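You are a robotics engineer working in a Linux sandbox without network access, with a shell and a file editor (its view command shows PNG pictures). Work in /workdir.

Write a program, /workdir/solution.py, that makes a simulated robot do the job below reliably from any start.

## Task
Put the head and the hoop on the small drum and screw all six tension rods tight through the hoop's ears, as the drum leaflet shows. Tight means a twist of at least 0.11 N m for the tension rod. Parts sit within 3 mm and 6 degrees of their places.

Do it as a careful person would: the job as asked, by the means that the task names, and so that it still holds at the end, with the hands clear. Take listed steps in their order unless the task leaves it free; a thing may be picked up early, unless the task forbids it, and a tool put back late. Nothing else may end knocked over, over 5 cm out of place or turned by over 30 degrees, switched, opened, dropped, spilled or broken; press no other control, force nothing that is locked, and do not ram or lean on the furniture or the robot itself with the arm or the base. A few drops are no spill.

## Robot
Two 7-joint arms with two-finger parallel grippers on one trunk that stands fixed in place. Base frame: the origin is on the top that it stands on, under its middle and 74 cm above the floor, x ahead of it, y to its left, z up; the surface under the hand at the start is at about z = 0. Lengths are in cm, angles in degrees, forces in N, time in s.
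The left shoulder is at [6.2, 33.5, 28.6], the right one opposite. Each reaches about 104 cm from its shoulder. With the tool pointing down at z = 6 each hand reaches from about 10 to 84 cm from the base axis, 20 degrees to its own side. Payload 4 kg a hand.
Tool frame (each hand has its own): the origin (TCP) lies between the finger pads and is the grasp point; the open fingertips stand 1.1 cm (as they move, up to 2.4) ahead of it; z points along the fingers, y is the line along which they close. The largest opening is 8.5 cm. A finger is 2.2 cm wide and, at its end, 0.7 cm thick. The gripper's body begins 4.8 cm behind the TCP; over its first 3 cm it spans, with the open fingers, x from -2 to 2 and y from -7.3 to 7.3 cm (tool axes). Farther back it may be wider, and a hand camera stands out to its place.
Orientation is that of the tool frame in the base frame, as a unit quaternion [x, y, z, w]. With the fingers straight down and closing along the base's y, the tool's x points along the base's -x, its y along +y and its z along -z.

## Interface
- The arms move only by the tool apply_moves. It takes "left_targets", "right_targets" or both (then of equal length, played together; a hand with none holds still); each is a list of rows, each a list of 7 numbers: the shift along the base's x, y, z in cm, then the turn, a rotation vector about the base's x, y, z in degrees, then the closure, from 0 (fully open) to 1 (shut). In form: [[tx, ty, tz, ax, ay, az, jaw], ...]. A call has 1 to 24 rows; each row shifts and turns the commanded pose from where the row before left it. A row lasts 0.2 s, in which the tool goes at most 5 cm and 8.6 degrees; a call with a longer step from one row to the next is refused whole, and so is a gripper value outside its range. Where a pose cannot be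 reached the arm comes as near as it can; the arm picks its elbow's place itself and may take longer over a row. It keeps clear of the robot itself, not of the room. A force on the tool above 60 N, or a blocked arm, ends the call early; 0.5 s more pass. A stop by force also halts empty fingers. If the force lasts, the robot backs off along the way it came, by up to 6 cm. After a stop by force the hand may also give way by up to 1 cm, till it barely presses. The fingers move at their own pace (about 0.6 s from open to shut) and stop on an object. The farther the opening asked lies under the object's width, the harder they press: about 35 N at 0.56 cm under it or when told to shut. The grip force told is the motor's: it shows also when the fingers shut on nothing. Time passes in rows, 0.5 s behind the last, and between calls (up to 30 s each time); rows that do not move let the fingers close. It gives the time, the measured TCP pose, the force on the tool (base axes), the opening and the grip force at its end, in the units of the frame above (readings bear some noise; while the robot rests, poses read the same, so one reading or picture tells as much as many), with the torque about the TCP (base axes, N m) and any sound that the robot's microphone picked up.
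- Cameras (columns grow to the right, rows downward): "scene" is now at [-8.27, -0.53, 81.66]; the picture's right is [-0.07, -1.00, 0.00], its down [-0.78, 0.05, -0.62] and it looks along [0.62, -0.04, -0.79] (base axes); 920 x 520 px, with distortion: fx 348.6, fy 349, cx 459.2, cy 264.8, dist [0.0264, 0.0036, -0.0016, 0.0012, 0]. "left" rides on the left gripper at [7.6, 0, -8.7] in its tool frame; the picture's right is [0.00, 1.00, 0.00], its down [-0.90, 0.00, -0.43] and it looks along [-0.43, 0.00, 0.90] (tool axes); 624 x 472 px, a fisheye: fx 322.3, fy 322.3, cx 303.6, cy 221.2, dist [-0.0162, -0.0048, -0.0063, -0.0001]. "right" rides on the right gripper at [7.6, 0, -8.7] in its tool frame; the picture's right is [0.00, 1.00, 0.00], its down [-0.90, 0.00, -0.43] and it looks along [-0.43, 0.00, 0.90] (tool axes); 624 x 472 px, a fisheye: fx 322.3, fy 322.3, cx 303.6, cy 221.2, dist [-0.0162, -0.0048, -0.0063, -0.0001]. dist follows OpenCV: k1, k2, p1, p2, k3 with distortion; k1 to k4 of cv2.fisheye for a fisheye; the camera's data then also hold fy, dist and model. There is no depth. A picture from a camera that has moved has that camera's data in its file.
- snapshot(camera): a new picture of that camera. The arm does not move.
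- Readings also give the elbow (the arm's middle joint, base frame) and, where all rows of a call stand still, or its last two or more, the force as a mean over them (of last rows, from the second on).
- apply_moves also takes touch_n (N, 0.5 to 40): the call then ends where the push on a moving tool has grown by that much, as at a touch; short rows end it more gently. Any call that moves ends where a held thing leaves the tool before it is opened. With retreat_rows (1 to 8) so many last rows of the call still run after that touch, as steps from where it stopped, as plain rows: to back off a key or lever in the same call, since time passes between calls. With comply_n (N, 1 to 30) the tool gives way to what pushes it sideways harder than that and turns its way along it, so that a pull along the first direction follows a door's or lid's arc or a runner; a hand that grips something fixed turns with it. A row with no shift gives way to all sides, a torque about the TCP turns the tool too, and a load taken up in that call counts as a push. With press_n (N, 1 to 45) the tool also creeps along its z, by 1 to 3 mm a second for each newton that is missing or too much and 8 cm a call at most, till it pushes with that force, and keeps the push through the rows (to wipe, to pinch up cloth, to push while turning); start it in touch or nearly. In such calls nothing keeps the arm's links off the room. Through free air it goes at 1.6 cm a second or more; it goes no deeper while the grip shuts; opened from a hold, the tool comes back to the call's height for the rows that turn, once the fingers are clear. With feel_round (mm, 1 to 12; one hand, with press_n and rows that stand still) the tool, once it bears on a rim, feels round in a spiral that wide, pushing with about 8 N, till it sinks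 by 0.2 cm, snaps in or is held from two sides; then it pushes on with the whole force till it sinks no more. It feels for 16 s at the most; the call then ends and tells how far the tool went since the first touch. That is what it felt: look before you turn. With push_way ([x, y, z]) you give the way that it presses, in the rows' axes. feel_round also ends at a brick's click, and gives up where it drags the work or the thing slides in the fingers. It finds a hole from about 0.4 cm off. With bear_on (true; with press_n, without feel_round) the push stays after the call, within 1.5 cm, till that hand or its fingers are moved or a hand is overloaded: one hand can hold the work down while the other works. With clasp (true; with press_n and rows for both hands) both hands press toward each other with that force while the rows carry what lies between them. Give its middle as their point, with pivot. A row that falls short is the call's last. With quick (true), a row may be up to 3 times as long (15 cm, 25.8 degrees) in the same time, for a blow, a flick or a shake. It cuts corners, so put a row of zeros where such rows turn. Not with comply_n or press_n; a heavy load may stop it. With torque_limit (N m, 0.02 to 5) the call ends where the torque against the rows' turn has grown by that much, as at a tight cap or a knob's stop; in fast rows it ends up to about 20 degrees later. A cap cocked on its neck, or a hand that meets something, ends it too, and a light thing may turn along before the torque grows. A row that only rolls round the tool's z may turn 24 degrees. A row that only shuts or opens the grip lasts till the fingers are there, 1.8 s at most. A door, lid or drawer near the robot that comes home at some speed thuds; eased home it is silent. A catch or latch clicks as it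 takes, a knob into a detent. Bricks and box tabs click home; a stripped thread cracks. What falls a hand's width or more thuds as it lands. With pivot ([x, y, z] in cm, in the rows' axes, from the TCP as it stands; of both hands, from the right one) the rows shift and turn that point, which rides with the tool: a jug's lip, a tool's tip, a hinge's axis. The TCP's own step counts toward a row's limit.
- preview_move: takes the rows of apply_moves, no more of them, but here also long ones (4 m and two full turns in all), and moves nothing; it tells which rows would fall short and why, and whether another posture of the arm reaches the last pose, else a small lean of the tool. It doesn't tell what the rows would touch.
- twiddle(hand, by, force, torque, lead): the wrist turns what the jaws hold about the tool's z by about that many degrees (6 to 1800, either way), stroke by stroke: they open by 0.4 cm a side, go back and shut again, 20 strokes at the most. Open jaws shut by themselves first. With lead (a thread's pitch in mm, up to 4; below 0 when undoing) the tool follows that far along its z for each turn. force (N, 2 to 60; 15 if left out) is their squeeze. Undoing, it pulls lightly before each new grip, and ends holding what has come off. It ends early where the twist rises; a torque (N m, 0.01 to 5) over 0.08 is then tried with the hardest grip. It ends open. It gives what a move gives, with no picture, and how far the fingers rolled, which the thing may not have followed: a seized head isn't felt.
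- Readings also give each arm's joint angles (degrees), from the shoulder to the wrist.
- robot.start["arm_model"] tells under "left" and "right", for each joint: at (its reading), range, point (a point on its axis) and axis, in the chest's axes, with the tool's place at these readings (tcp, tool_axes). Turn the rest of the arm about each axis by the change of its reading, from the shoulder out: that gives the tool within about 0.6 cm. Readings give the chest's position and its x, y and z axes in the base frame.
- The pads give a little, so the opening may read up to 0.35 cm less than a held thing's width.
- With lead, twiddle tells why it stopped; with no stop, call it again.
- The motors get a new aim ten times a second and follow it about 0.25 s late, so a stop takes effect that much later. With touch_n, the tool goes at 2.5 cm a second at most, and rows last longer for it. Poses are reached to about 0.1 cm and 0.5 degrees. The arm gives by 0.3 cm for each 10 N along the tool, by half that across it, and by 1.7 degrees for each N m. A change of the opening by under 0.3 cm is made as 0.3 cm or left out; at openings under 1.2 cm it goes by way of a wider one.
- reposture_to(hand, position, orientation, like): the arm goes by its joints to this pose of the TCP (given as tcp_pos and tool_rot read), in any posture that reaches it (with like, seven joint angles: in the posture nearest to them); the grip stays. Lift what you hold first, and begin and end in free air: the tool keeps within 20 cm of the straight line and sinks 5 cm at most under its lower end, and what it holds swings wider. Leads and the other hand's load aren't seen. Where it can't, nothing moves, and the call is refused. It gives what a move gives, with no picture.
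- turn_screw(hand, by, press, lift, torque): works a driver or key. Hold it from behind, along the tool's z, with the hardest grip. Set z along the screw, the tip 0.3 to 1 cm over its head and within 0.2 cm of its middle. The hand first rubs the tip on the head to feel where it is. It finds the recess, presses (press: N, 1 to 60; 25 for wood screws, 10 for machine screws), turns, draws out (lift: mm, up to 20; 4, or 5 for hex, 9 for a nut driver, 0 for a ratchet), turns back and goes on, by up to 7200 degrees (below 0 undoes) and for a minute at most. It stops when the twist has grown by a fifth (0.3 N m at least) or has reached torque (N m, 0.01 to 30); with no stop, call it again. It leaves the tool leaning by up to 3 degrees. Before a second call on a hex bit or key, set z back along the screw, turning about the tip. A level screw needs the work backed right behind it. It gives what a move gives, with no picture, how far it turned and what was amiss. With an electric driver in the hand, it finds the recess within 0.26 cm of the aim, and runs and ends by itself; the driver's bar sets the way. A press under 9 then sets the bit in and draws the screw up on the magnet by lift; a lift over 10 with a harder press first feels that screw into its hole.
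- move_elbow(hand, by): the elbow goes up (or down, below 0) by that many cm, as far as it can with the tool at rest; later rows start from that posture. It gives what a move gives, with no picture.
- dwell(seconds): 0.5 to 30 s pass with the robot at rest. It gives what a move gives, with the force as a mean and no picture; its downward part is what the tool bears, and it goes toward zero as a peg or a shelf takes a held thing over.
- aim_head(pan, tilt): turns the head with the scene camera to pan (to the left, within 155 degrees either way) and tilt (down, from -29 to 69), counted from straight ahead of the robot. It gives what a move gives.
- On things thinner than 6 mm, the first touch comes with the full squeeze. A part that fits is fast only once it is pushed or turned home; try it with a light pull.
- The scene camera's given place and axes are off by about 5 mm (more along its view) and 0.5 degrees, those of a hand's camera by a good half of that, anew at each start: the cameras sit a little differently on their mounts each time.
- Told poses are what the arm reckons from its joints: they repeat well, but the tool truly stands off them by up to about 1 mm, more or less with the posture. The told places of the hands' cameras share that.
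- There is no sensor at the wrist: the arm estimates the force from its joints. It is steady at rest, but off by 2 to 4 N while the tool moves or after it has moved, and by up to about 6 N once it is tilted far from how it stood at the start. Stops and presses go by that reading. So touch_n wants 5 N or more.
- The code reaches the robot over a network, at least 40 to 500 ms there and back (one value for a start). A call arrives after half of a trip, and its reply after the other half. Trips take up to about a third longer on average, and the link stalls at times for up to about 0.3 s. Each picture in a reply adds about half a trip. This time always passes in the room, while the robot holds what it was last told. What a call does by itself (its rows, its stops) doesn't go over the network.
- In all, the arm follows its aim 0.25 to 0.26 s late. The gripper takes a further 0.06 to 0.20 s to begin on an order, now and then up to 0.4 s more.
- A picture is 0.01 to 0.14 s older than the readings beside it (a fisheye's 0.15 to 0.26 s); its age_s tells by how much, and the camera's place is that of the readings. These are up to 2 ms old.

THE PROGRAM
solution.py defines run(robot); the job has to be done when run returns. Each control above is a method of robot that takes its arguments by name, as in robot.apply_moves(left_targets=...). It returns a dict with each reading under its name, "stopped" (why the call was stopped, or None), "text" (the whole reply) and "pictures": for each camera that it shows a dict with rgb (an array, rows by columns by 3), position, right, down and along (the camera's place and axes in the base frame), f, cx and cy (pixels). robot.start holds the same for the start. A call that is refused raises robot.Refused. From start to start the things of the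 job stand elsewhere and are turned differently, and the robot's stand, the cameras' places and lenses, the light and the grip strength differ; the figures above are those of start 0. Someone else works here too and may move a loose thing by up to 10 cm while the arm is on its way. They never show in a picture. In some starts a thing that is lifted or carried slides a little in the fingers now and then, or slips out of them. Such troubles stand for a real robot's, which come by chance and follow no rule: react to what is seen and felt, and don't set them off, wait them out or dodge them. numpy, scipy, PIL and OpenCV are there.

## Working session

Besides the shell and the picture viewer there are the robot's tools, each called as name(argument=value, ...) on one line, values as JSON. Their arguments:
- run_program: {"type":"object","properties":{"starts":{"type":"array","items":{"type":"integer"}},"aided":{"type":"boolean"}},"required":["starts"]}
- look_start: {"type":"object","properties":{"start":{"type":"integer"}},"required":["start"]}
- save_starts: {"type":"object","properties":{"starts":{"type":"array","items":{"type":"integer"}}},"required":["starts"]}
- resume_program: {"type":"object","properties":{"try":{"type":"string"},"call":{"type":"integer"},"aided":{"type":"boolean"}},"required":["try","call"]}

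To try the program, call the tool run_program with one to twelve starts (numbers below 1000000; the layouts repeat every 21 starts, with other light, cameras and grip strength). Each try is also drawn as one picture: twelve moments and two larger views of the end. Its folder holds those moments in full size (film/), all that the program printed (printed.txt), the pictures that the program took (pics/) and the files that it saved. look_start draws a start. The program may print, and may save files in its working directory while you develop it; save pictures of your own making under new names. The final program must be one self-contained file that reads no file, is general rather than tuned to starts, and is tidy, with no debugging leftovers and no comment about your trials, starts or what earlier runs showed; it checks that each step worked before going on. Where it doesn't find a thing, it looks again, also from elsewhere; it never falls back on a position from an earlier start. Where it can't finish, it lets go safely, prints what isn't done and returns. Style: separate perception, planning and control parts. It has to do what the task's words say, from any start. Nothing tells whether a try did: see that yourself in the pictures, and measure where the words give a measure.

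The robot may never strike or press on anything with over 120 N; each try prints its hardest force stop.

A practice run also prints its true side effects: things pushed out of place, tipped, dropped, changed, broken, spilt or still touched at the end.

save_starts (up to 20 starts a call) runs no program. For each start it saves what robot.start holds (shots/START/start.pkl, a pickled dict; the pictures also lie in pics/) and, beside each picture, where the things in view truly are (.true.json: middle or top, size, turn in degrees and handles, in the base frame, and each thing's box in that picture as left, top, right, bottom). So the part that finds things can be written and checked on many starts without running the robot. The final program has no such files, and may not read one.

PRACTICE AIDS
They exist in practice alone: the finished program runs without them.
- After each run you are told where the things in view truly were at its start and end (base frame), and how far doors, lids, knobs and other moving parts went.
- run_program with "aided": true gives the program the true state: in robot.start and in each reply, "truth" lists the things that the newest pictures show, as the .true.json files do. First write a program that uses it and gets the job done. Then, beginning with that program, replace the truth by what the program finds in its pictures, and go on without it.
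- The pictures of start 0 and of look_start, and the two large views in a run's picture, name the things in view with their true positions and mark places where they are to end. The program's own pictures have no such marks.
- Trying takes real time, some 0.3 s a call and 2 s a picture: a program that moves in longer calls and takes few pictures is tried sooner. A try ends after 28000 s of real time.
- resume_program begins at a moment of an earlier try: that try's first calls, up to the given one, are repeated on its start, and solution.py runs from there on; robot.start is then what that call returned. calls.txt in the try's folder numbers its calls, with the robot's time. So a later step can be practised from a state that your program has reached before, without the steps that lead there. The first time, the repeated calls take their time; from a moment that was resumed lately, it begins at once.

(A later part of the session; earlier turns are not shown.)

run_program(starts=[1,2,3,4,5,6], aided=true)

```text
start 1: the program ran to its end; ended at 46 s after 23 calls; force stops 0; side effects: none; picture: runs/011_start1/film.png
truly, at the start (base frame, cm): drum head middle [47.0, -37.0, 4.5], turned 90.0 degrees; drum hoop middle [47.0, 14.0, 2.1], turned 90.0 degrees; tension rod middle [63.8, -26.5, 4.7], turned -180.0 degrees; tension rod middle [63.8, -33.0, 4.7], turned -180.0 degrees; tension rod middle [63.8, -39.5, 4.7], turned -180.0 degrees; tension rod middle [63.8, 3.5, 4.7], turned -180.0 degrees; tension rod middle [63.8, 10.0, 4.7], turned -180.0 degrees; tension rod middle [63.8, 16.5, 4.7], turned -180.0 degrees; small drum shell middle [50.0, -11.5, 5.3], turned 90.0 degrees; small drum tray middle [52.0, -11.5, 2.5], turned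 90.0 degrees; drum leaflet middle [20.4, -3.1, 13.3], turned 84.0 degrees
truly, at the end (base frame, cm): drum head middle [47.0, -37.0, 4.5], turned 90.0 degrees; drum hoop middle [47.0, 14.0, 2.1], turned 90.0 degrees; tension rod middle [63.8, -26.5, 4.7], turned -180.0 degrees; tension rod middle [63.8, -33.0, 4.7], turned -180.0 degrees; tension rod middle [63.8, -39.5, 4.7], turned -180.0 degrees; tension rod middle [63.8, 3.5, 4.7], turned -180.0 degrees; tension rod middle [63.8, 10.0, 4.7], turned -180.0 degrees; tension rod middle [63.8, 16.5, 4.7], turned -180.0 degrees; small drum shell middle [50.0, -11.5, 5.3], turned 90.0 degrees; small drum tray middle [52.0, -11.5, 2.5], turned 90.0 degrees; drum leaflet middle [20.4, -3.1, 13.3], turned 84.0 degrees
wall 1798326202.5767653
t 3.8 park left aim [50.  12.5 30. ] 0.0 pos [50.02, 12.48, 29.99] F [-1.0, -0.3, -2.4] T [0.17, -0.14, -0.1] w 8.52 J [17.7, 25.5, -11.6, 75.5, 5.2, 79.5, 150.8] E [23.32, 28.01, 66.6]
t 6.0 park right aim [ 50.  -35.5  30. ] 0.0 pos [50.07, -35.54, 29.96] F [-0.4, 0.1, 0.0] T [-0.07, -0.18, 0.07] w 8.52 J [145.1, -22.3, 138.2, 86.2, 15.0, 77.2, 172.1] E [19.71, -40.5, 67.71]
t 9.0 cal right aim [ 53.75 -12.16  27.8 ] -10.0 pos [53.71, -12.12, 27.72] F [-1.5, 0.7, -1.4] T [-0.15, -0.26, 0.02] w 8.52 J [173.4, -38.7, 125.4, 72.4, 31.1, 83.9, 125.0] E [31.89, -34.41, 61.8]
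t 13.2 cal right aim [ 47.01 -15.06  21.8 ] -130.0 pos [46.99, -15.03, 21.79] F [-0.1, -0.1, 0.4] T [-0.21, 0.07, 0.08] w 8.52 J [167.1, -31.5, 127.7, 94.8, 26.6, 67.3, 3.6] E [27.39, -36.3, 64.71]
t 17.5 cal right aim [48.55 -7.53 24.8 ] -250.0 pos [48.5, -7.53, 24.79] F [-1.0, -0.2, -1.8] T [-0.03, -0.12, 0.01] w 8.52 J [175.3, -38.7, 120.0, 82.1, 33.6, 78.2, -126.8] E [31.89, -33.6, 61.81]
t 26.0 park right aim [ 50.  -35.5  30. ] 0.0 pos [50.11, -35.44, 29.91] F [0.0, -0.4, -0.5] T [0.06, 0.14, 0.06] w 8.52 J [131.5, -54.7, 76.9, 86.5, 54.6, 102.8, 133.6] E [29.29, -57.81, 53.4]
t 28.2 cal left aim [ 53.75 -10.84  27.8 ] 10.0 pos [53.74, -10.81, 27.71] F [-0.1, 1.1, -1.6] T [-0.11, -0.03, 0.11] w 8.52 J [40.7, 53.9, -8.2, 27.0, 6.9, 99.5, 125.5] E [32.09, 11.31, 53.5]
t 32.4 cal left aim [47.01 -7.94 21.8 ] 130.0 pos [47.01, -7.97, 21.8] F [1.3, -1.1, -1.2] T [0.32, 0.06, 0.11] w 8.52 J [51.7, 40.9, 14.4, 63.8, -9.9, 76.4, 11.6] E [23.61, 11.6, 60.29]
t 36.9 cal left aim [ 48.55 -15.47  24.8 ] 250.0 pos [48.48, -15.42, 24.73] F [1.5, 0.5, -3.2] T [-0.11, 0.29, -0.03] w 8.52 J [59.5, 53.3, 37.5, 37.9, -29.1, 94.5, -107.6] E [23.8, 4.1, 53.42]
t 45.3 park left aim [50.  12.5 30. ] 0.0 pos [50.09, 12.4, 29.92] F [-1.3, -0.5, -1.2] T [0.05, -0.31, 0.1] w 8.52 J [17.2, 25.6, -12.3, 75.5, 5.3, 79.3, 150.7] E [23.41, 28.2, 66.6]
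wall 1798326238.2593532

start 2: the program ran to its end; ended at 51 s after 23 calls; force stops 0; side effects: none; picture: runs/011_start2/film.png
truly, at the start (base frame, cm): drum head middle [47.0, -17.0, 4.5], turned 90.0 degrees; drum hoop middle [47.0, 34.0, 2.1], turned 90.0 degrees; tension rod middle [63.8, -6.5, 4.7], turned -180.0 degrees; tension rod middle [63.8, -13.0, 4.7], turned -180.0 degrees; tension rod middle [63.8, -19.5, 4.7], turned -180.0 degrees; tension rod middle [63.8, 23.5, 4.7], turned -180.0 degrees; tension rod middle [63.8, 30.0, 4.7], turned -180.0 degrees; tension rod middle [63.8, 36.5, 4.7], turned -180.0 degrees; small drum shell middle [50.0, 8.5, 5.3], turned 90.0 degrees; small drum tray middle [52.0, 8.5, 2.5], turned 90.0 degrees; drum leaflet middle [20.3, 1.8, 13.3], turned 87.0 degrees
truly, at the end (base frame, cm): drum head middle [47.0, -17.0, 4.5], turned 90.0 degrees; drum hoop middle [47.0, 34.0, 2.1], turned 90.0 degrees; tension rod middle [63.8, -6.5, 4.7], turned -180.0 degrees; tension rod middle [63.8, -13.0, 4.7], turned -180.0 degrees; tension rod middle [63.8, -19.5, 4.7], turned -180.0 degrees; tension rod middle [63.8, 23.5, 4.7], turned -180.0 degrees; tension rod middle [63.8, 30.0, 4.7], turned -180.0 degrees; tension rod middle [63.8, 36.5, 4.7], turned -180.0 degrees; small drum shell middle [50.0, 8.5, 5.3], turned 90.0 degrees; small drum tray middle [52.0, 8.5, 2.5], turned 90.0 degrees; drum leaflet middle [20.3, 1.8, 13.3], turned 87.0 degrees
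wall 1798326202.1365693
t 4.5 park left aim [50.  32.5 30. ] 0.0 pos [50.03, 32.43, 30.05] F [0.9, 2.1, 2.5] T [-0.17, -0.04, 0.04] w 8.52 J [-18.1, 21.0, -26.9, 84.3, 9.6, 77.0, 170.4] E [19.9, 38.2, 67.99]
t 6.1 park right aim [ 50.  -15.5  30. ] 0.0 pos [50.0, -15.49, 29.96] F [-0.5, -0.7, 0.3] T [0.0, -0.11, 0.12] w 8.52 J [4.8, 25.6, -26.7, 77.7, 11.4, 79.3, 148.8] E [23.91, -32.1, 66.71]
t 9.9 cal right aim [53.75  7.84 27.8 ] -10.0 pos [53.67, 7.81, 27.82] F [0.6, -1.5, 0.2] T [0.19, 0.04, 0.12] w 8.52 J [33.9, 49.9, -22.3, 37.2, 16.9, 94.8, 122.9] E [32.91, -15.6, 55.9]
t 14.5 cal right aim [47.01  4.94 21.8 ] -130.0 pos [46.89, 4.99, 21.74] F [0.2, -1.0, 0.2] T [0.11, 0.01, 0.04] w 8.52 J [44.1, 37.7, 2.5, 69.3, -1.7, 73.1, 8.1] E [24.89, -15.52, 61.88]
t 19.2 cal right aim [48.55 12.47 24.8 ] -250.0 pos [48.43, 12.5, 24.74] F [-0.5, -1.3, -0.1] T [0.09, -0.11, 0.14] w 8.52 J [57.6, 48.3, 29.7, 46.5, -21.5, 89.3, -106.7] E [23.48, -6.61, 56.3]
t 28.3 park right aim [ 50.  -15.5  30. ] 0.0 pos [50.05, -15.39, 29.88] F [0.3, -0.7, -0.5] T [-0.05, 0.07, 0.06] w 8.52 J [5.8, 25.6, -25.1, 77.6, 10.6, 79.2, 149.1] E [23.89, -31.81, 66.61]
t 31.2 cal left aim [53.75  9.16 27.8 ] 10.0 pos [53.78, 9.31, 27.81] F [-0.6, -0.4, 1.4] T [0.17, -0.15, -0.01] w 8.52 J [12.5, 34.8, -26.3, 67.0, 14.7, 81.5, 133.2] E [29.31, 28.49, 63.29]
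t 36.6 cal left aim [47.01 12.06 21.8 ] 130.0 pos [46.97, 12.02, 21.73] F [-0.2, 1.2, 3.2] T [-0.01, -0.13, 0.0] w 8.52 J [27.8, 25.3, 1.3, 91.0, -0.6, 63.9, 23.6] E [22.2, 25.09, 66.59]
t 41.3 cal left aim [48.55  4.53 24.8 ] 250.0 pos [48.49, 4.52, 24.77] F [-1.9, -0.4, 1.2] T [0.09, -0.37, 0.03] w 8.52 J [50.8, 31.4, 28.9, 78.1, -15.2, 74.2, -91.5] E [20.5, 16.22, 64.31]
t 50.3 park left aim [50.  32.5 30. ] 0.0 pos [50.09, 32.37, 29.9] F [-2.1, -0.5, 0.3] T [0.17, -0.43, -0.03] w 8.52 J [-12.4, 20.1, -18.5, 84.5, 6.2, 76.4, 173.6] E [19.81, 36.61, 68.2]
wall 1798326239.930529

start 3: the program ran to its end; ended at 44 s after 23 calls; force stops 0; side effects: none; picture: runs/011_start3/film.png
truly, at the start (base frame, cm): drum head middle [47.0, -17.0, 4.5], turned 90.0 degrees; drum hoop middle [47.0, 34.0, 2.1], turned 90.0 degrees; tension rod middle [63.8, -6.5, 4.7], turned -180.0 degrees; tension rod middle [63.8, -13.0, 4.7], turned -180.0 degrees; tension rod middle [63.8, -19.5, 4.7], turned -180.0 degrees; tension rod middle [63.8, 23.5, 4.7], turned -180.0 degrees; tension rod middle [63.8, 30.0, 4.7], turned -180.0 degrees; tension rod middle [63.8, 36.5, 4.7], turned -180.0 degrees; small drum shell middle [50.0, 8.5, 5.3], turned 90.0 degrees; small drum tray middle [52.0, 8.5, 2.5], turned 90.0 degrees; drum leaflet middle [19.3, -0.2, 13.3], turned 82.0 degrees
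truly, at the end (base frame, cm): drum head middle [47.0, -17.0, 4.5], turned 90.0 degrees; drum hoop middle [47.0, 34.0, 2.1], turned 90.0 degrees; tension rod middle [63.8, -6.5, 4.7], turned -180.0 degrees; tension rod middle [63.8, -13.0, 4.7], turned -180.0 degrees; tension rod middle [63.8, -19.5, 4.7], turned -180.0 degrees; tension rod middle [63.8, 23.5, 4.7], turned -180.0 degrees; tension rod middle [63.8, 30.0, 4.7], turned -180.0 degrees; tension rod middle [63.8, 36.5, 4.7], turned -180.0 degrees; small drum shell middle [50.0, 8.5, 5.3], turned 90.0 degrees; small drum tray middle [52.0, 8.5, 2.5], turned 90.0 degrees; drum leaflet middle [19.3, -0.2, 13.3], turned 82.0 degrees
wall 1798326202.10856
t 3.9 park left aim [50.  32.5 30. ] 0.0 pos [49.97, 32.41, 30.01] F [1.0, -2.0, 1.9] T [0.42, 0.36, 0.13] w 8.52 J [-18.6, 21.1, -27.8, 84.4, 10.0, 77.0, 170.2] E [19.9, 38.31, 67.9]
t 5.4 park right aim [ 50.  -15.5  30. ] 0.0 pos [49.94, -15.5, 30.08] F [-0.2, 2.0, 0.1] T [-0.26, 0.14, -0.18] w 8.52 J [17.2, 23.3, -6.7, 78.3, 2.6, 78.4, 156.2] E [21.97, -28.6, 67.29]
t 8.5 cal right aim [53.75  7.84 27.8 ] -10.0 pos [53.79, 7.7, 27.91] F [-1.3, 1.3, -0.4] T [-0.11, 0.03, -0.06] w 8.52 J [38.9, 48.7, -4.6, 37.0, 3.4, 94.5, 128.5] E [30.91, -13.61, 56.39]
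t 13.1 cal right aim [47.01  4.94 21.8 ] -130.0 pos [47.02, 5.02, 21.75] F [-0.9, -0.1, 0.1] T [0.09, -0.15, -0.09] w 8.52 J [53.0, 38.3, 19.7, 69.7, -12.7, 73.9, 16.5] E [22.32, -12.4, 61.49]
t 17.0 cal right aim [48.55 12.47 24.8 ] -250.0 pos [48.51, 12.5, 24.81] F [-1.0, 0.1, -0.3] T [0.07, -0.14, -0.16] w 8.52 J [62.4, 50.7, 45.3, 46.7, -33.3, 92.2, -101.2] E [21.91, -4.19, 54.9]
t 24.9 park right aim [ 50.  -15.5  30. ] 0.0 pos [50.09, -15.37, 29.89] F [-0.2, 2.3, -1.6] T [-0.27, 0.09, -0.17] w 8.52 J [18.7, 23.4, -4.4, 78.3, 1.6, 78.2, 156.8] E [21.99, -28.21, 67.18]
t 27.4 cal left aim [53.75  9.16 27.8 ] 10.0 pos [53.7, 9.24, 27.8] F [2.5, -1.0, 1.0] T [0.07, 0.45, 0.23] w 8.52 J [12.8, 34.4, -25.4, 67.4, 14.0, 81.0, 133.7] E [29.1, 28.41, 63.5]
t 32.0 cal left aim [47.01 12.06 21.8 ] 130.0 pos [47.0, 12.0, 21.82] F [3.3, -0.4, 0.1] T [0.09, 0.53, 0.09] w 8.52 J [28.4, 25.0, 2.3, 91.3, -1.3, 63.7, 24.3] E [21.89, 25.01, 66.71]
t 35.8 cal left aim [48.55  4.53 24.8 ] 250.0 pos [48.49, 4.54, 24.84] F [2.2, 0.7, 0.0] T [0.02, 0.33, 0.2] w 8.52 J [50.2, 31.4, 28.1, 77.8, -14.9, 74.5, -91.6] E [20.7, 16.38, 64.39]
t 43.6 park left aim [50.  32.5 30. ] 0.0 pos [50.11, 32.32, 29.91] F [2.5, -1.3, 0.0] T [0.25, 0.45, 0.09] w 8.52 J [-11.5, 19.9, -17.3, 84.7, 5.9, 76.2, 174.0] E [19.7, 36.4, 68.2]
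wall 1798326234.660989

start 4: the program ran to its end; ended at 43 s after 23 calls; force stops 0; side effects: none; picture: runs/011_start4/film.png
truly, at the start (base frame, cm): drum head middle [42.0, -32.0, 4.5], turned 90.0 degrees; drum hoop middle [42.0, 19.0, 2.1], turned 90.0 degrees; tension rod middle [58.8, -21.5, 4.7], turned -180.0 degrees; tension rod middle [58.8, -28.0, 4.7], turned -180.0 degrees; tension rod middle [58.8, -34.5, 4.7], turned -180.0 degrees; tension rod middle [58.8, 8.5, 4.7], turned -180.0 degrees; tension rod middle [58.8, 15.0, 4.7], turned -180.0 degrees; tension rod middle [58.8, 21.5, 4.7], turned -180.0 degrees; drum leaflet middle [18.4, -3.0, 13.3], turned 92.0 degrees; small drum shell middle [45.0, -6.5, 5.3], turned 90.0 degrees; small drum tray middle [47.0, -6.5, 2.5], turned 90.0 degrees
truly, at the end (base frame, cm): drum head middle [42.0, -32.0, 4.5], turned 90.0 degrees; drum hoop middle [42.0, 19.0, 2.1], turned 90.0 degrees; tension rod middle [58.8, -21.5, 4.7], turned -180.0 degrees; tension rod middle [58.8, -28.0, 4.7], turned -180.0 degrees; tension rod middle [58.8, -34.5, 4.7], turned -180.0 degrees; tension rod middle [58.8, 8.5, 4.7], turned -180.0 degrees; tension rod middle [58.8, 15.0, 4.7], turned -180.0 degrees; tension rod middle [58.8, 21.5, 4.7], turned -180.0 degrees; small drum shell middle [45.0, -6.5, 5.3], turned 90.0 degrees; small drum tray middle [47.0, -6.5, 2.5], turned 90.0 degrees; drum leaflet middle [18.4, -3.0, 13.3], turned 92.0 degrees; reel deck zero button middle [54.2, -72.5, 15.4], slid to -0.0 (shut 0.0, open 0.2)
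truly, parts that move: reel deck zero button slides from 0 (shut) to 2 (open) mm: -0 at the start, -0 to -0 on the way, -0 at the end
wall 1798326202.1296332
t 2.6 park left aim [45.  17.5 30. ] 0.0 pos [45.02, 17.53, 29.99] F [1.3, 0.4, -0.7] T [-0.12, 0.25, -0.11] w 8.5 J [11.4, 16.7, -13.5, 88.5, 4.0, 75.2, 154.5] E [17.8, 31.19, 68.93]
t 5.4 park right aim [ 45.  -30.5  30. ] 0.0 pos [44.98, -30.49, 30.01] F [0.4, 0.7, -0.5] T [-0.17, 0.06, -0.01] w 8.5 J [155.2, -13.1, 148.6, 95.1, 7.1, 73.7, 172.1] E [15.12, -35.3, 69.61]
t 8.5 cal right aim [48.75 -7.16 27.8 ] -10.0 pos [48.71, -7.21, 27.81] F [0.2, -1.3, -0.8] T [0.1, -0.02, 0.03] w 8.5 J [175.3, -38.8, 116.6, 77.5, 34.3, 83.9, 113.2] E [32.01, -33.71, 61.71]
t 12.4 cal right aim [ 42.01 -10.06  21.8 ] -130.0 pos [41.93, -10.09, 21.81] F [1.3, -0.2, 0.0] T [-0.05, 0.22, -0.07] w 8.5 J [175.4, -27.4, 130.3, 99.0, 22.8, 64.3, -2.1] E [25.01, -32.91, 66.2]
SHORT right [43.55 -2.53 24.8 ] [43.52, -3.11, 24.66]
t 16.3 cal right aim [43.55 -2.53 24.8 ] -250.0 pos [43.52, -3.11, 24.66] F [1.3, 0.4, 0.1] T [-0.19, 0.11, -0.08] w 8.5 J [175.5, -51.2, 93.8, 86.1, 51.3, 89.2, -144.4] E [38.39, -34.29, 55.39]
SHORT right [ 45.  -30.5  30. ] [45.11, -30.94, 29.78]
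t 25.0 park right aim [ 45.  -30.5  30. ] 0.0 pos [45.11, -30.94, 29.78] F [0.6, 0.8, 0.2] T [-0.18, 0.15, -0.01] w 8.5 J [132.1, -53.7, 71.0, 95.9, 51.4, 101.5, 127.5] E [29.19, -57.29, 54.01]
t 27.0 cal left aim [48.75 -5.84 27.8 ] 10.0 pos [48.76, -5.92, 27.83] F [0.3, 2.3, -1.5] T [-0.37, 0.01, 0.01] w 8.5 J [36.8, 39.8, -12.3, 55.0, 8.0, 86.0, 123.1] E [27.79, 17.28, 60.99]
t 30.9 cal left aim [42.01 -2.94 21.8 ] 130.0 pos [42.07, -2.97, 21.79] F [-0.6, 0.7, -1.2] T [-0.07, -0.11, -0.01] w 8.5 J [53.3, 31.3, 14.0, 81.4, -7.9, 68.2, 11.4] E [19.63, 15.69, 64.51]
t 34.8 cal left aim [ 43.55 -10.47  24.8 ] 250.0 pos [43.51, -10.52, 24.76] F [1.3, -0.3, -1.8] T [0.03, 0.16, -0.15] w 8.5 J [68.4, 42.7, 42.2, 62.2, -27.2, 84.2, -101.7] E [17.29, 6.4, 59.22]
t 42.7 park left aim [45.  17.5 30. ] 0.0 pos [45.1, 17.34, 29.92] F [-0.6, 0.4, -0.2] T [-0.03, -0.15, -0.15] w 8.5 J [17.3, 16.4, -5.8, 88.6, 1.6, 75.0, 156.9] E [17.41, 29.99, 69.01]
wall 1798326235.4510546

start 5: the program ran to its end; ended at 48 s after 23 calls; force stops 0; side effects: none; picture: runs/011_start5/film.png
truly, at the start (base frame, cm): drum head middle [47.0, -17.0, 4.5], turned 90.0 degrees; drum hoop middle [47.0, 34.0, 2.1], turned 90.0 degrees; tension rod middle [63.8, -6.5, 4.7], turned -180.0 degrees; tension rod middle [63.8, -13.0, 4.7], turned -180.0 degrees; tension rod middle [63.8, -19.5, 4.7], turned -180.0 degrees; tension rod middle [63.8, 23.5, 4.7], turned -180.0 degrees; tension rod middle [63.8, 30.0, 4.7], turned -180.0 degrees; tension rod middle [63.8, 36.5, 4.7], turned -180.0 degrees; drum leaflet middle [19.9, 0.9, 13.3], turned 100.0 degrees; small drum shell middle [50.0, 8.5, 5.3], turned 90.0 degrees; reel deck zero button middle [59.2, -57.5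, 15.4], slid to -0.0 (shut 0.0, open 0.2); reel deck stop button middle [63.4, -57.5, 15.4], slid to -0.0 (shut 0.0, open 0.2); reel deck play button middle [67.6, -57.5, 15.4], slid to -0.0 (shut 0.0, open 0.2); small drum tray middle [52.0, 8.5, 2.5], turned 90.0 degrees; reel deck wind button middle [71.8, -57.5, 15.4], slid to -0.0 (shut 0.0, open 0.2)
truly, at the end (base frame, cm): drum head middle [47.0, -17.0, 4.5], turned 90.0 degrees; drum hoop middle [47.0, 34.0, 2.1], turned 90.0 degrees; tension rod middle [63.8, -6.5, 4.7], turned -180.0 degrees; tension rod middle [63.8, -13.0, 4.7], turned -180.0 degrees; tension rod middle [63.8, -19.5, 4.7], turned -180.0 degrees; tension rod middle [63.8, 23.5, 4.7], turned -180.0 degrees; tension rod middle [63.8, 30.0, 4.7], turned -180.0 degrees; tension rod middle [63.8, 36.5, 4.7], turned -180.0 degrees; small drum shell middle [50.0, 8.5, 5.3], turned 90.0 degrees; small drum tray middle [52.0, 8.5, 2.5], turned 90.0 degrees; drum leaflet middle [19.9, 0.9, 13.3], turned 100.0 degrees
truly, parts that move: reel deck zero button slides from 0 (shut) to 2 (open) mm: -0 at the start, -0 to -0 on the way, -0 at the end; reel deck stop button slides from 0 (shut) to 2 (open) mm: -0 at the start, -0 to -0 on the way, -0 at the end; reel deck play button slides from 0 (shut) to 2 (open) mm: -0 at the start, -0 to -0 on the way, -0 at the end; reel deck wind button slides from 0 (shut) to 2 (open) mm: -0 at the start, -0 to -0 on the way, -0 at the end
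wall 1798326221.3945014
t 3.7 park left aim [50.  32.5 30. ] 0.0 pos [49.96, 32.54, 30.01] F [-1.3, -0.9, -1.6] T [0.06, -0.11, -0.13] w 8.51 J [-8.7, 19.3, -12.9, 84.8, 4.4, 76.3, 175.4] E [19.59, 35.58, 68.3]
t 5.6 park right aim [ 50.  -15.5  30. ] 0.0 pos [49.95, -15.49, 30.03] F [-0.8, -0.2, -1.3] T [0.05, -0.25, -0.08] w 8.51 J [1.9, 26.4, -31.6, 77.6, 13.7, 79.7, 146.7] E [24.41, -33.01, 66.41]
t 9.2 cal right aim [53.75  7.84 27.8 ] -10.0 pos [53.71, 7.77, 27.81] F [-0.1, 0.2, 0.1] T [-0.03, -0.13, -0.05] w 8.51 J [33.0, 50.7, -25.9, 36.4, 19.8, 95.9, 121.9] E [33.5, -15.91, 55.51]
t 14.1 cal right aim [47.01  4.94 21.8 ] -130.0 pos [46.96, 5.03, 21.87] F [-1.1, -0.7, 0.3] T [0.35, -0.41, 0.16] w 8.51 J [41.3, 37.7, -2.7, 69.1, 1.7, 73.0, 6.1] E [25.7, -16.41, 61.9]
t 18.3 cal right aim [48.55 12.47 24.8 ] -250.0 pos [48.42, 12.56, 24.77] F [-1.4, -1.8, -1.3] T [0.28, -0.39, 0.03] w 8.51 J [56.0, 47.8, 24.9, 46.4, -18.0, 88.6, -108.2] E [24.0, -7.31, 56.61]
t 26.8 park right aim [ 50.  -15.5  30. ] 0.0 pos [50.03, -15.38, 29.92] F [1.6, 0.0, -0.6] T [0.24, 0.3, -0.09] w 8.51 J [3.3, 26.4, -29.6, 77.4, 12.8, 79.7, 147.6] E [24.4, -32.6, 66.39]
t 29.5 cal left aim [53.75  9.16 27.8 ] 10.0 pos [53.74, 9.21, 27.89] F [-1.2, 0.1, -2.0] T [-0.07, -0.13, -0.25] w 8.51 J [18.3, 33.2, -15.1, 67.2, 8.4, 80.8, 137.6] E [27.91, 26.29, 63.89]
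t 34.5 cal left aim [47.01 12.06 21.8 ] 130.0 pos [46.97, 12.02, 21.84] F [-0.6, 0.7, -1.9] T [-0.18, -0.1, 0.19] w 8.51 J [35.9, 25.2, 13.2, 91.5, -6.3, 64.1, 28.8] E [20.9, 22.9, 66.59]
t 38.7 cal left aim [48.55  4.53 24.8 ] 250.0 pos [48.43, 4.52, 24.8] F [-1.6, 1.0, -0.5] T [-0.12, -0.09, -0.01] w 8.51 J [57.0, 33.4, 40.4, 78.2, -21.7, 76.2, -86.2] E [19.4, 13.71, 63.52]
t 47.1 park left aim [50.  32.5 30. ] 0.0 pos [50.05, 32.37, 29.95] F [-0.9, 0.4, -0.8] T [-0.07, -0.12, 0.0] w 8.51 J [-7.9, 19.3, -12.2, 84.9, 4.2, 76.1, 175.3] E [19.59, 35.52, 68.31]
wall 1798326255.802819

start 6: the program ran to its end; ended at 42 s after 23 calls; force stops 0; side effects: none; picture: runs/011_start6/film.png
truly, at the start (base frame, cm): drum head middle [47.0, -37.0, 4.5], turned 90.0 degrees; drum hoop middle [47.0, 14.0, 2.1], turned 90.0 degrees; tension rod middle [63.8, -26.5, 4.7], turned -180.0 degrees; tension rod middle [63.8, -33.0, 4.7], turned -180.0 degrees; tension rod middle [63.8, -39.5, 4.7], turned -180.0 degrees; tension rod middle [63.8, 3.5, 4.7], turned -180.0 degrees; tension rod middle [63.8, 10.0, 4.7], turned -180.0 degrees; tension rod middle [63.8, 16.5, 4.7], turned -180.0 degrees; small drum shell middle [50.0, -11.5, 5.3], turned 90.0 degrees; small drum tray middle [52.0, -11.5, 2.5], turned 90.0 degrees; reel deck zero button middle [59.2, -77.5, 15.4], slid to -0.0 (shut 0.0, open 0.2); reel deck stop button middle [63.4, -77.5, 15.4], slid to -0.0 (shut 0.0, open 0.2); reel deck play button middle [67.6, -77.5, 15.4], slid to -0.0 (shut 0.0, open 0.2); drum leaflet middle [19.4, -3.2, 13.3], turned 98.0 degrees
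truly, at the end (base frame, cm): drum head middle [47.0, -37.0, 4.5], turned 90.0 degrees; drum hoop middle [47.0, 14.0, 2.1], turned 90.0 degrees; tension rod middle [63.8, -26.5, 4.7], turned -180.0 degrees; tension rod middle [63.8, -33.0, 4.7], turned -180.0 degrees; tension rod middle [63.8, -39.5, 4.7], turned -180.0 degrees; tension rod middle [63.8, 3.5, 4.7], turned -180.0 degrees; tension rod middle [63.8, 10.0, 4.7], turned -180.0 degrees; tension rod middle [63.8, 16.5, 4.7], turned -180.0 degrees; small drum shell middle [50.0, -11.5, 5.3], turned 90.0 degrees; small drum tray middle [52.0, -11.5, 2.5], turned 90.0 degrees; drum leaflet middle [19.4, -3.2, 13.3], turned 98.0 degrees; reel deck zero button middle [59.2, -77.5, 15.4], slid to -0.0 (shut 0.0, open 0.2); reel deck stop button middle [63.4, -77.5, 15.4], slid to -0.0 (shut 0.0, open 0.2); reel deck play button middle [67.6, -77.5, 15.4], slid to -0.0 (shut 0.0, open 0.2); reel deck wind button middle [71.8, -77.5, 15.4], slid to -0.0 (shut 0.0, open 0.2)
truly, parts that move: reel deck zero button slides from 0 (shut) to 2 (open) mm: -0 at the start, -0 to -0 on the way, -0 at the end; reel deck stop button slides from 0 (shut) to 2 (open) mm: -0 at the start, -0 to -0 on the way, -0 at the end; reel deck play button slides from 0 (shut) to 2 (open) mm: -0 at the start, -0 to -0 on the way, -0 at the end; reel deck wind button slides from 0 (shut) to 2 (open) mm: -0 at the start, -0 to -0 on the way, -0 at the end
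wall 1798326221.428025
t 4.4 park left aim [50.  12.5 30. ] 0.0 pos [50.0, 12.48, 30.04] F [0.3, -0.8, -1.2] T [0.05, 0.1, 0.06] w 8.53 J [17.4, 25.5, -11.9, 75.5, 5.1, 79.6, 150.9] E [23.3, 28.12, 66.62]
t 5.9 park right aim [ 50.  -35.5  30. ] 0.0 pos [49.99, -35.63, 30.01] F [0.3, 1.9, 0.5] T [-0.28, 0.02, 0.2] w 8.53 J [20.5, 20.2, 34.4, 86.0, -11.5, 77.3, -165.2] E [20.1, -28.41, 68.0]
t 9.3 cal right aim [ 53.75 -12.16  27.8 ] -10.0 pos [53.63, -12.24, 27.79] F [0.3, -0.2, -0.3] T [0.12, 0.02, 0.1] w 8.53 J [60.5, 51.1, 87.5, 73.0, -51.8, 98.6, -175.2] E [23.29, -4.7, 54.51]
SHORT right [ 47.01 -15.06  21.8 ] [52.9, -12.55, 27.16]
t 11.9 cal right aim [ 47.01 -15.06  21.8 ] -130.0 pos [52.9, -12.55, 27.16] F [-0.9, -0.7, 0.3] T [0.24, -0.14, 0.31] w 8.53 J [58.9, 67.7, 114.4, 75.7, -71.9, 117.4, -175.7] E [27.49, -0.19, 44.0]
SHORT right [48.55 -7.53 24.8 ] [52.9, -12.55, 27.14]
t 13.6 cal right aim [48.55 -7.53 24.8 ] -250.0 pos [52.9, -12.55, 27.14] F [-1.0, -0.5, -0.1] T [0.23, -0.15, 0.31] w 8.53 J [58.9, 67.7, 114.4, 75.7, -71.9, 117.4, -175.7] E [27.49, -0.19, 44.0]
SHORT right [ 50.  -35.5  30. ] [54.56, -40.43, 32.3]
t 22.1 park right aim [ 50.  -35.5  30. ] 0.0 pos [54.56, -40.43, 32.3] F [0.7, 0.1, 0.7] T [0.01, 0.21, 0.1] w 8.53 J [17.5, 28.7, 45.3, 72.5, -19.8, 86.4, 73.7] E [25.8, -27.49, 65.31]
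t 24.2 cal left aim [ 53.75 -10.84  27.8 ] 10.0 pos [53.7, -10.89, 27.7] F [0.7, -1.5, 0.1] T [0.11, 0.24, 0.01] w 8.53 J [40.5, 54.3, -9.9, 26.2, 8.3, 100.1, 125.1] E [32.31, 11.31, 53.2]
t 28.6 cal left aim [47.01 -7.94 21.8 ] 130.0 pos [46.96, -7.94, 21.81] F [1.0, -1.6, -0.1] T [0.13, 0.17, 0.15] w 8.53 J [51.9, 40.8, 14.6, 64.0, -9.8, 76.3, 11.4] E [23.5, 11.6, 60.29]
t 33.0 cal left aim [ 48.55 -15.47  24.8 ] 250.0 pos [48.45, -15.45, 24.78] F [1.5, -0.5, 0.2] T [0.08, 0.2, 0.0] w 8.53 J [59.5, 53.4, 37.7, 37.6, -29.2, 94.8, -107.5] E [23.8, 4.01, 53.41]
t 41.6 park left aim [50.  12.5 30. ] 0.0 pos [50.1, 12.35, 29.97] F [0.8, -0.2, -0.8] T [-0.14, 0.15, 0.05] w 8.53 J [17.6, 25.5, -11.7, 75.5, 5.1, 79.2, 150.9] E [23.31, 28.11, 66.6]
wall 1798326252.4504733
```

```bash
cd /workdir; for d in runs/01[1-6]*; do echo $d; cat $d/printed.txt | cut -c1-250; done
```

```text
runs/011_start1
wall 1798326202.5767653
t 3.8 park left aim [50.  12.5 30. ] 0.0 pos [50.02, 12.48, 29.99] F [-1.0, -0.3, -2.4] T [0.17, -0.14, -0.1] w 8.52 J [17.7, 25.5, -11.6, 75.5, 5.2, 79.5, 150.8] E [23.32, 28.01, 66.6]
t 6.0 park right aim [ 50.  -35.5  30. ] 0.0 pos [50.07, -35.54, 29.96] F [-0.4, 0.1, 0.0] T [-0.07, -0.18, 0.07] w 8.52 J [145.1, -22.3, 138.2, 86.2, 15.0, 77.2, 172.1] E [19.71, -40.5, 67.71]
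t 9.0 cal right aim [ 53.75 -12.16  27.8 ] -10.0 pos [53.71, -12.12, 27.72] F [-1.5, 0.7, -1.4] T [-0.15, -0.26, 0.02] w 8.52 J [173.4, -38.7, 125.4, 72.4, 31.1, 83.9, 125.0] E [31.89, -34.41, 61.8]
t 13.2 cal right aim [ 47.01 -15.06  21.8 ] -130.0 pos [46.99, -15.03, 21.79] F [-0.1, -0.1, 0.4] T [-0.21, 0.07, 0.08] w 8.52 J [167.1, -31.5, 127.7, 94.8, 26.6, 67.3, 3.6] E [27.39, -36.3, 64.71]
t 17.5 cal right aim [48.55 -7.53 24.8 ] -250.0 pos [48.5, -7.53, 24.79] F [-1.0, -0.2, -1.8] T [-0.03, -0.12, 0.01] w 8.52 J [175.3, -38.7, 120.0, 82.1, 33.6, 78.2, -126.8] E [31.89, -33.6, 61.81]
t 26.0 park right aim [ 50.  -35.5  30. ] 0.0 pos [50.11, -35.44, 29.91] F [0.0, -0.4, -0.5] T [0.06, 0.14, 0.06] w 8.52 J [131.5, -54.7, 76.9, 86.5, 54.6, 102.8, 133.6] E [29.29, -57.81, 53.4]
t 28.2 cal left aim [ 53.75 -10.84  27.8 ] 10.0 pos [53.74, -10.81, 27.71] F [-0.1, 1.1, -1.6] T [-0.11, -0.03, 0.11] w 8.52 J [40.7, 53.9, -8.2, 27.0, 6.9, 99.5, 125.5] E [32.09, 11.31, 53.5]
t 32.4 cal left aim [47.01 -7.94 21.8 ] 130.0 pos [47.01, -7.97, 21.8] F [1.3, -1.1, -1.2] T [0.32, 0.06, 0.11] w 8.52 J [51.7, 40.9, 14.4, 63.8, -9.9, 76.4, 11.6] E [23.61, 11.6, 60.29]
t 36.9 cal left aim [ 48.55 -15.47  24.8 ] 250.0 pos [48.48, -15.42, 24.73] F [1.5, 0.5, -3.2] T [-0.11, 0.29, -0.03] w 8.52 J [59.5, 53.3, 37.5, 37.9, -29.1, 94.5, -107.6] E [23.8, 4.1, 53.42]
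t 45.3 park left aim [50.  12.5 30. ] 0.0 pos [50.09, 12.4, 29.92] F [-1.3, -0.5, -1.2] T [0.05, -0.31, 0.1] w 8.52 J [17.2, 25.6, -12.3, 75.5, 5.3, 79.3, 150.7] E [23.41, 28.2, 66.6]
wall 1798326238.2593532
runs/011_start2
wall 1798326202.1365693
t 4.5 park left aim [50.  32.5 30. ] 0.0 pos [50.03, 32.43, 30.05] F [0.9, 2.1, 2.5] T [-0.17, -0.04, 0.04] w 8.52 J [-18.1, 21.0, -26.9, 84.3, 9.6, 77.0, 170.4] E [19.9, 38.2, 67.99]
t 6.1 park right aim [ 50.  -15.5  30. ] 0.0 pos [50.0, -15.49, 29.96] F [-0.5, -0.7, 0.3] T [0.0, -0.11, 0.12] w 8.52 J [4.8, 25.6, -26.7, 77.7, 11.4, 79.3, 148.8] E [23.91, -32.1, 66.71]
t 9.9 cal right aim [53.75  7.84 27.8 ] -10.0 pos [53.67, 7.81, 27.82] F [0.6, -1.5, 0.2] T [0.19, 0.04, 0.12] w 8.52 J [33.9, 49.9, -22.3, 37.2, 16.9, 94.8, 122.9] E [32.91, -15.6, 55.9]
t 14.5 cal right aim [47.01  4.94 21.8 ] -130.0 pos [46.89, 4.99, 21.74] F [0.2, -1.0, 0.2] T [0.11, 0.01, 0.04] w 8.52 J [44.1, 37.7, 2.5, 69.3, -1.7, 73.1, 8.1] E [24.89, -15.52, 61.88]
t 19.2 cal right aim [48.55 12.47 24.8 ] -250.0 pos [48.43, 12.5, 24.74] F [-0.5, -1.3, -0.1] T [0.09, -0.11, 0.14] w 8.52 J [57.6, 48.3, 29.7, 46.5, -21.5, 89.3, -106.7] E [23.48, -6.61, 56.3]
t 28.3 park right aim [ 50.  -15.5  30. ] 0.0 pos [50.05, -15.39, 29.88] F [0.3, -0.7, -0.5] T [-0.05, 0.07, 0.06] w 8.52 J [5.8, 25.6, -25.1, 77.6, 10.6, 79.2, 149.1] E [23.89, -31.81, 66.61]
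t 31.2 cal left aim [53.75  9.16 27.8 ] 10.0 pos [53.78, 9.31, 27.81] F [-0.6, -0.4, 1.4] T [0.17, -0.15, -0.01] w 8.52 J [12.5, 34.8, -26.3, 67.0, 14.7, 81.5, 133.2] E [29.31, 28.49, 63.29]
t 36.6 cal left aim [47.01 12.06 21.8 ] 130.0 pos [46.97, 12.02, 21.73] F [-0.2, 1.2, 3.2] T [-0.01, -0.13, 0.0] w 8.52 J [27.8, 25.3, 1.3, 91.0, -0.6, 63.9, 23.6] E [22.2, 25.09, 66.59]
t 41.3 cal left aim [48.55  4.53 24.8 ] 250.0 pos [48.49, 4.52, 24.77] F [-1.9, -0.4, 1.2] T [0.09, -0.37, 0.03] w 8.52 J [50.8, 31.4, 28.9, 78.1, -15.2, 74.2, -91.5] E [20.5, 16.22, 64.31]
t 50.3 park left aim [50.  32.5 30. ] 0.0 pos [50.09, 32.37, 29.9] F [-2.1, -0.5, 0.3] T [0.17, -0.43, -0.03] w 8.52 J [-12.4, 20.1, -18.5, 84.5, 6.2, 76.4, 173.6] E [19.81, 36.61, 68.2]
wall 1798326239.930529
runs/011_start3
wall 1798326202.10856
t 3.9 park left aim [50.  32.5 30. ] 0.0 pos [49.97, 32.41, 30.01] F [1.0, -2.0, 1.9] T [0.42, 0.36, 0.13] w 8.52 J [-18.6, 21.1, -27.8, 84.4, 10.0, 77.0, 170.2] E [19.9, 38.31, 67.9]
t 5.4 park right aim [ 50.  -15.5  30. ] 0.0 pos [49.94, -15.5, 30.08] F [-0.2, 2.0, 0.1] T [-0.26, 0.14, -0.18] w 8.52 J [17.2, 23.3, -6.7, 78.3, 2.6, 78.4, 156.2] E [21.97, -28.6, 67.29]
t 8.5 cal right aim [53.75  7.84 27.8 ] -10.0 pos [53.79, 7.7, 27.91] F [-1.3, 1.3, -0.4] T [-0.11, 0.03, -0.06] w 8.52 J [38.9, 48.7, -4.6, 37.0, 3.4, 94.5, 128.5] E [30.91, -13.61, 56.39]
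t 13.1 cal right aim [47.01  4.94 21.8 ] -130.0 pos [47.02, 5.02, 21.75] F [-0.9, -0.1, 0.1] T [0.09, -0.15, -0.09] w 8.52 J [53.0, 38.3, 19.7, 69.7, -12.7, 73.9, 16.5] E [22.32, -12.4, 61.49]
t 17.0 cal right aim [48.55 12.47 24.8 ] -250.0 pos [48.51, 12.5, 24.81] F [-1.0, 0.1, -0.3] T [0.07, -0.14, -0.16] w 8.52 J [62.4, 50.7, 45.3, 46.7, -33.3, 92.2, -101.2] E [21.91, -4.19, 54.9]
t 24.9 park right aim [ 50.  -15.5  30. ] 0.0 pos [50.09, -15.37, 29.89] F [-0.2, 2.3, -1.6] T [-0.27, 0.09, -0.17] w 8.52 J [18.7, 23.4, -4.4, 78.3, 1.6, 78.2, 156.8] E [21.99, -28.21, 67.18]
t 27.4 cal left aim [53.75  9.16 27.8 ] 10.0 pos [53.7, 9.24, 27.8] F [2.5, -1.0, 1.0] T [0.07, 0.45, 0.23] w 8.52 J [12.8, 34.4, -25.4, 67.4, 14.0, 81.0, 133.7] E [29.1, 28.41, 63.5]
t 32.0 cal left aim [47.01 12.06 21.8 ] 130.0 pos [47.0, 12.0, 21.82] F [3.3, -0.4, 0.1] T [0.09, 0.53, 0.09] w 8.52 J [28.4, 25.0, 2.3, 91.3, -1.3, 63.7, 24.3] E [21.89, 25.01, 66.71]
t 35.8 cal left aim [48.55  4.53 24.8 ] 250.0 pos [48.49, 4.54, 24.84] F [2.2, 0.7, 0.0] T [0.02, 0.33, 0.2] w 8.52 J [50.2, 31.4, 28.1, 77.8, -14.9, 74.5, -91.6] E [20.7, 16.38, 64.39]
t 43.6 park left aim [50.  32.5 30. ] 0.0 pos [50.11, 32.32, 29.91] F [2.5, -1.3, 0.0] T [0.25, 0.45, 0.09] w 8.52 J [-11.5, 19.9, -17.3, 84.7, 5.9, 76.2, 174.0] E [19.7, 36.4, 68.2]
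wall 1798326234.660989
runs/011_start4
wall 1798326202.1296332
t 2.6 park left aim [45.  17.5 30. ] 0.0 pos [45.02, 17.53, 29.99] F [1.3, 0.4, -0.7] T [-0.12, 0.25, -0.11] w 8.5 J [11.4, 16.7, -13.5, 88.5, 4.0, 75.2, 154.5] E [17.8, 31.19, 68.93]
t 5.4 park right aim [ 45.  -30.5  30. ] 0.0 pos [44.98, -30.49, 30.01] F [0.4, 0.7, -0.5] T [-0.17, 0.06, -0.01] w 8.5 J [155.2, -13.1, 148.6, 95.1, 7.1, 73.7, 172.1] E [15.12, -35.3, 69.61]
t 8.5 cal right aim [48.75 -7.16 27.8 ] -10.0 pos [48.71, -7.21, 27.81] F [0.2, -1.3, -0.8] T [0.1, -0.02, 0.03] w 8.5 J [175.3, -38.8, 116.6, 77.5, 34.3, 83.9, 113.2] E [32.01, -33.71, 61.71]
t 12.4 cal right aim [ 42.01 -10.06  21.8 ] -130.0 pos [41.93, -10.09, 21.81] F [1.3, -0.2, 0.0] T [-0.05, 0.22, -0.07] w 8.5 J [175.4, -27.4, 130.3, 99.0, 22.8, 64.3, -2.1] E [25.01, -32.91, 66.2]
SHORT right [43.55 -2.53 24.8 ] [43.52, -3.11, 24.66]
t 16.3 cal right aim [43.55 -2.53 24.8 ] -250.0 pos [43.52, -3.11, 24.66] F [1.3, 0.4, 0.1] T [-0.19, 0.11, -0.08] w 8.5 J [175.5, -51.2, 93.8, 86.1, 51.3, 89.2, -144.4] E [38.39, -34.29, 55.39]
SHORT right [ 45.  -30.5  30. ] [45.11, -30.94, 29.78]
t 25.0 park right aim [ 45.  -30.5  30. ] 0.0 pos [45.11, -30.94, 29.78] F [0.6, 0.8, 0.2] T [-0.18, 0.15, -0.01] w 8.5 J [132.1, -53.7, 71.0, 95.9, 51.4, 101.5, 127.5] E [29.19, -57.29, 54.01]
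t 27.0 cal left aim [48.75 -5.84 27.8 ] 10.0 pos [48.76, -5.92, 27.83] F [0.3, 2.3, -1.5] T [-0.37, 0.01, 0.01] w 8.5 J [36.8, 39.8, -12.3, 55.0, 8.0, 86.0, 123.1] E [27.79, 17.28, 60.99]
t 30.9 cal left aim [42.01 -2.94 21.8 ] 130.0 pos [42.07, -2.97, 21.79] F [-0.6, 0.7, -1.2] T [-0.07, -0.11, -0.01] w 8.5 J [53.3, 31.3, 14.0, 81.4, -7.9, 68.2, 11.4] E [19.63, 15.69, 64.51]
t 34.8 cal left aim [ 43.55 -10.47  24.8 ] 250.0 pos [43.51, -10.52, 24.76] F [1.3, -0.3, -1.8] T [0.03, 0.16, -0.15] w 8.5 J [68.4, 42.7, 42.2, 62.2, -27.2, 84.2, -101.7] E [17.29, 6.4, 59.22]
t 42.7 park left aim [45.  17.5 30. ] 0.0 pos [45.1, 17.34, 29.92] F [-0.6, 0.4, -0.2] T [-0.03, -0.15, -0.15] w 8.5 J [17.3, 16.4, -5.8, 88.6, 1.6, 75.0, 156.9] E [17.41, 29.99, 69.01]
wall 1798326235.4510546
runs/011_start5
wall 1798326221.3945014
t 3.7 park left aim [50.  32.5 30. ] 0.0 pos [49.96, 32.54, 30.01] F [-1.3, -0.9, -1.6] T [0.06, -0.11, -0.13] w 8.51 J [-8.7, 19.3, -12.9, 84.8, 4.4, 76.3, 175.4] E [19.59, 35.58, 68.3]
t 5.6 park right aim [ 50.  -15.5  30. ] 0.0 pos [49.95, -15.49, 30.03] F [-0.8, -0.2, -1.3] T [0.05, -0.25, -0.08] w 8.51 J [1.9, 26.4, -31.6, 77.6, 13.7, 79.7, 146.7] E [24.41, -33.01, 66.41]
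t 9.2 cal right aim [53.75  7.84 27.8 ] -10.0 pos [53.71, 7.77, 27.81] F [-0.1, 0.2, 0.1] T [-0.03, -0.13, -0.05] w 8.51 J [33.0, 50.7, -25.9, 36.4, 19.8, 95.9, 121.9] E [33.5, -15.91, 55.51]
t 14.1 cal right aim [47.01  4.94 21.8 ] -130.0 pos [46.96, 5.03, 21.87] F [-1.1, -0.7, 0.3] T [0.35, -0.41, 0.16] w 8.51 J [41.3, 37.7, -2.7, 69.1, 1.7, 73.0, 6.1] E [25.7, -16.41, 61.9]
t 18.3 cal right aim [48.55 12.47 24.8 ] -250.0 pos [48.42, 12.56, 24.77] F [-1.4, -1.8, -1.3] T [0.28, -0.39, 0.03] w 8.51 J [56.0, 47.8, 24.9, 46.4, -18.0, 88.6, -108.2] E [24.0, -7.31, 56.61]
t 26.8 park right aim [ 50.  -15.5  30. ] 0.0 pos [50.03, -15.38, 29.92] F [1.6, 0.0, -0.6] T [0.24, 0.3, -0.09] w 8.51 J [3.3, 26.4, -29.6, 77.4, 12.8, 79.7, 147.6] E [24.4, -32.6, 66.39]
t 29.5 cal left aim [53.75  9.16 27.8 ] 10.0 pos [53.74, 9.21, 27.89] F [-1.2, 0.1, -2.0] T [-0.07, -0.13, -0.25] w 8.51 J [18.3, 33.2, -15.1, 67.2, 8.4, 80.8, 137.6] E [27.91, 26.29, 63.89]
t 34.5 cal left aim [47.01 12.06 21.8 ] 130.0 pos [46.97, 12.02, 21.84] F [-0.6, 0.7, -1.9] T [-0.18, -0.1, 0.19] w 8.51 J [35.9, 25.2, 13.2, 91.5, -6.3, 64.1, 28.8] E [20.9, 22.9, 66.59]
t 38.7 cal left aim [48.55  4.53 24.8 ] 250.0 pos [48.43, 4.52, 24.8] F [-1.6, 1.0, -0.5] T [-0.12, -0.09, -0.01] w 8.51 J [57.0, 33.4, 40.4, 78.2, -21.7, 76.2, -86.2] E [19.4, 13.71, 63.52]
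t 47.1 park left aim [50.  32.5 30. ] 0.0 pos [50.05, 32.37, 29.95] F [-0.9, 0.4, -0.8] T [-0.07, -0.12, 0.0] w 8.51 J [-7.9, 19.3, -12.2, 84.9, 4.2, 76.1, 175.3] E [19.59, 35.52, 68.31]
wall 1798326255.802819
runs/011_start6
wall 1798326221.428025
t 4.4 park left aim [50.  12.5 30. ] 0.0 pos [50.0, 12.48, 30.04] F [0.3, -0.8, -1.2] T [0.05, 0.1, 0.06] w 8.53 J [17.4, 25.5, -11.9, 75.5, 5.1, 79.6, 150.9] E [23.3, 28.12, 66.62]
t 5.9 park right aim [ 50.  -35.5  30. ] 0.0 pos [49.99, -35.63, 30.01] F [0.3, 1.9, 0.5] T [-0.28, 0.02, 0.2] w 8.53 J [20.5, 20.2, 34.4, 86.0, -11.5, 77.3, -165.2] E [20.1, -28.41, 68.0]
t 9.3 cal right aim [ 53.75 -12.16  27.8 ] -10.0 pos [53.63, -12.24, 27.79] F [0.3, -0.2, -0.3] T [0.12, 0.02, 0.1] w 8.53 J [60.5, 51.1, 87.5, 73.0, -51.8, 98.6, -175.2] E [23.29, -4.7, 54.51]
SHORT right [ 47.01 -15.06  21.8 ] [52.9, -12.55, 27.16]
t 11.9 cal right aim [ 47.01 -15.06  21.8 ] -130.0 pos [52.9, -12.55, 27.16] F [-0.9, -0.7, 0.3] T [0.24, -0.14, 0.31] w 8.53 J [58.9, 67.7, 114.4, 75.7, -71.9, 117.4, -175.7] E [27.49, -0.19, 44.0]
SHORT right [48.55 -7.53 24.8 ] [52.9, -12.55, 27.14]
t 13.6 cal right aim [48.55 -7.53 24.8 ] -250.0 pos [52.9, -12.55, 27.14] F [-1.0, -0.5, -0.1] T [0.23, -0.15, 0.31] w 8.53 J [58.9, 67.7, 114.4, 75.7, -71.9, 117.4, -175.7] E [27.49, -0.19, 44.0]
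SHORT right [ 50.  -35.5  30. ] [54.56, -40.43, 32.3]
t 22.1 park right aim [ 50.  -35.5  30. ] 0.0 pos [54.56, -40.43, 32.3] F [0.7, 0.1, 0.7] T [0.01, 0.21, 0.1] w 8.53 J [17.5, 28.7, 45.3, 72.5, -19.8, 86.4, 73.7] E [25.8, -27.49, 65.31]
t 24.2 cal left aim [ 53.75 -10.84  27.8 ] 10.0 pos [53.7, -10.89, 27.7] F [0.7, -1.5, 0.1] T [0.11, 0.24, 0.01] w 8.53 J [40.5, 54.3, -9.9, 26.2, 8.3, 100.1, 125.1] E [32.31, 11.31, 53.2]
t 28.6 cal left aim [47.01 -7.94 21.8 ] 130.0 pos [46.96, -7.94, 21.81] F [1.0, -1.6, -0.1] T [0.13, 0.17, 0.15] w 8.53 J [51.9, 40.8, 14.6, 64.0, -9.8, 76.3, 11.4] E [23.5, 11.6, 60.29]
t 33.0 cal left aim [ 48.55 -15.47  24.8 ] 250.0 pos [48.45, -15.45, 24.78] F [1.5, -0.5, 0.2] T [0.08, 0.2, 0.0] w 8.53 J [59.5, 53.4, 37.7, 37.6, -29.2, 94.8, -107.5] E [23.8, 4.01, 53.41]
t 41.6 park left aim [50.  12.5 30. ] 0.0 pos [50.1, 12.35, 29.97] F [0.8, -0.2, -0.8] T [-0.14, 0.15, 0.05] w 8.53 J [17.6, 25.5, -11.7, 75.5, 5.1, 79.2, 150.9] E [23.31, 28.11, 66.6]
wall 1798326252.4504733
```

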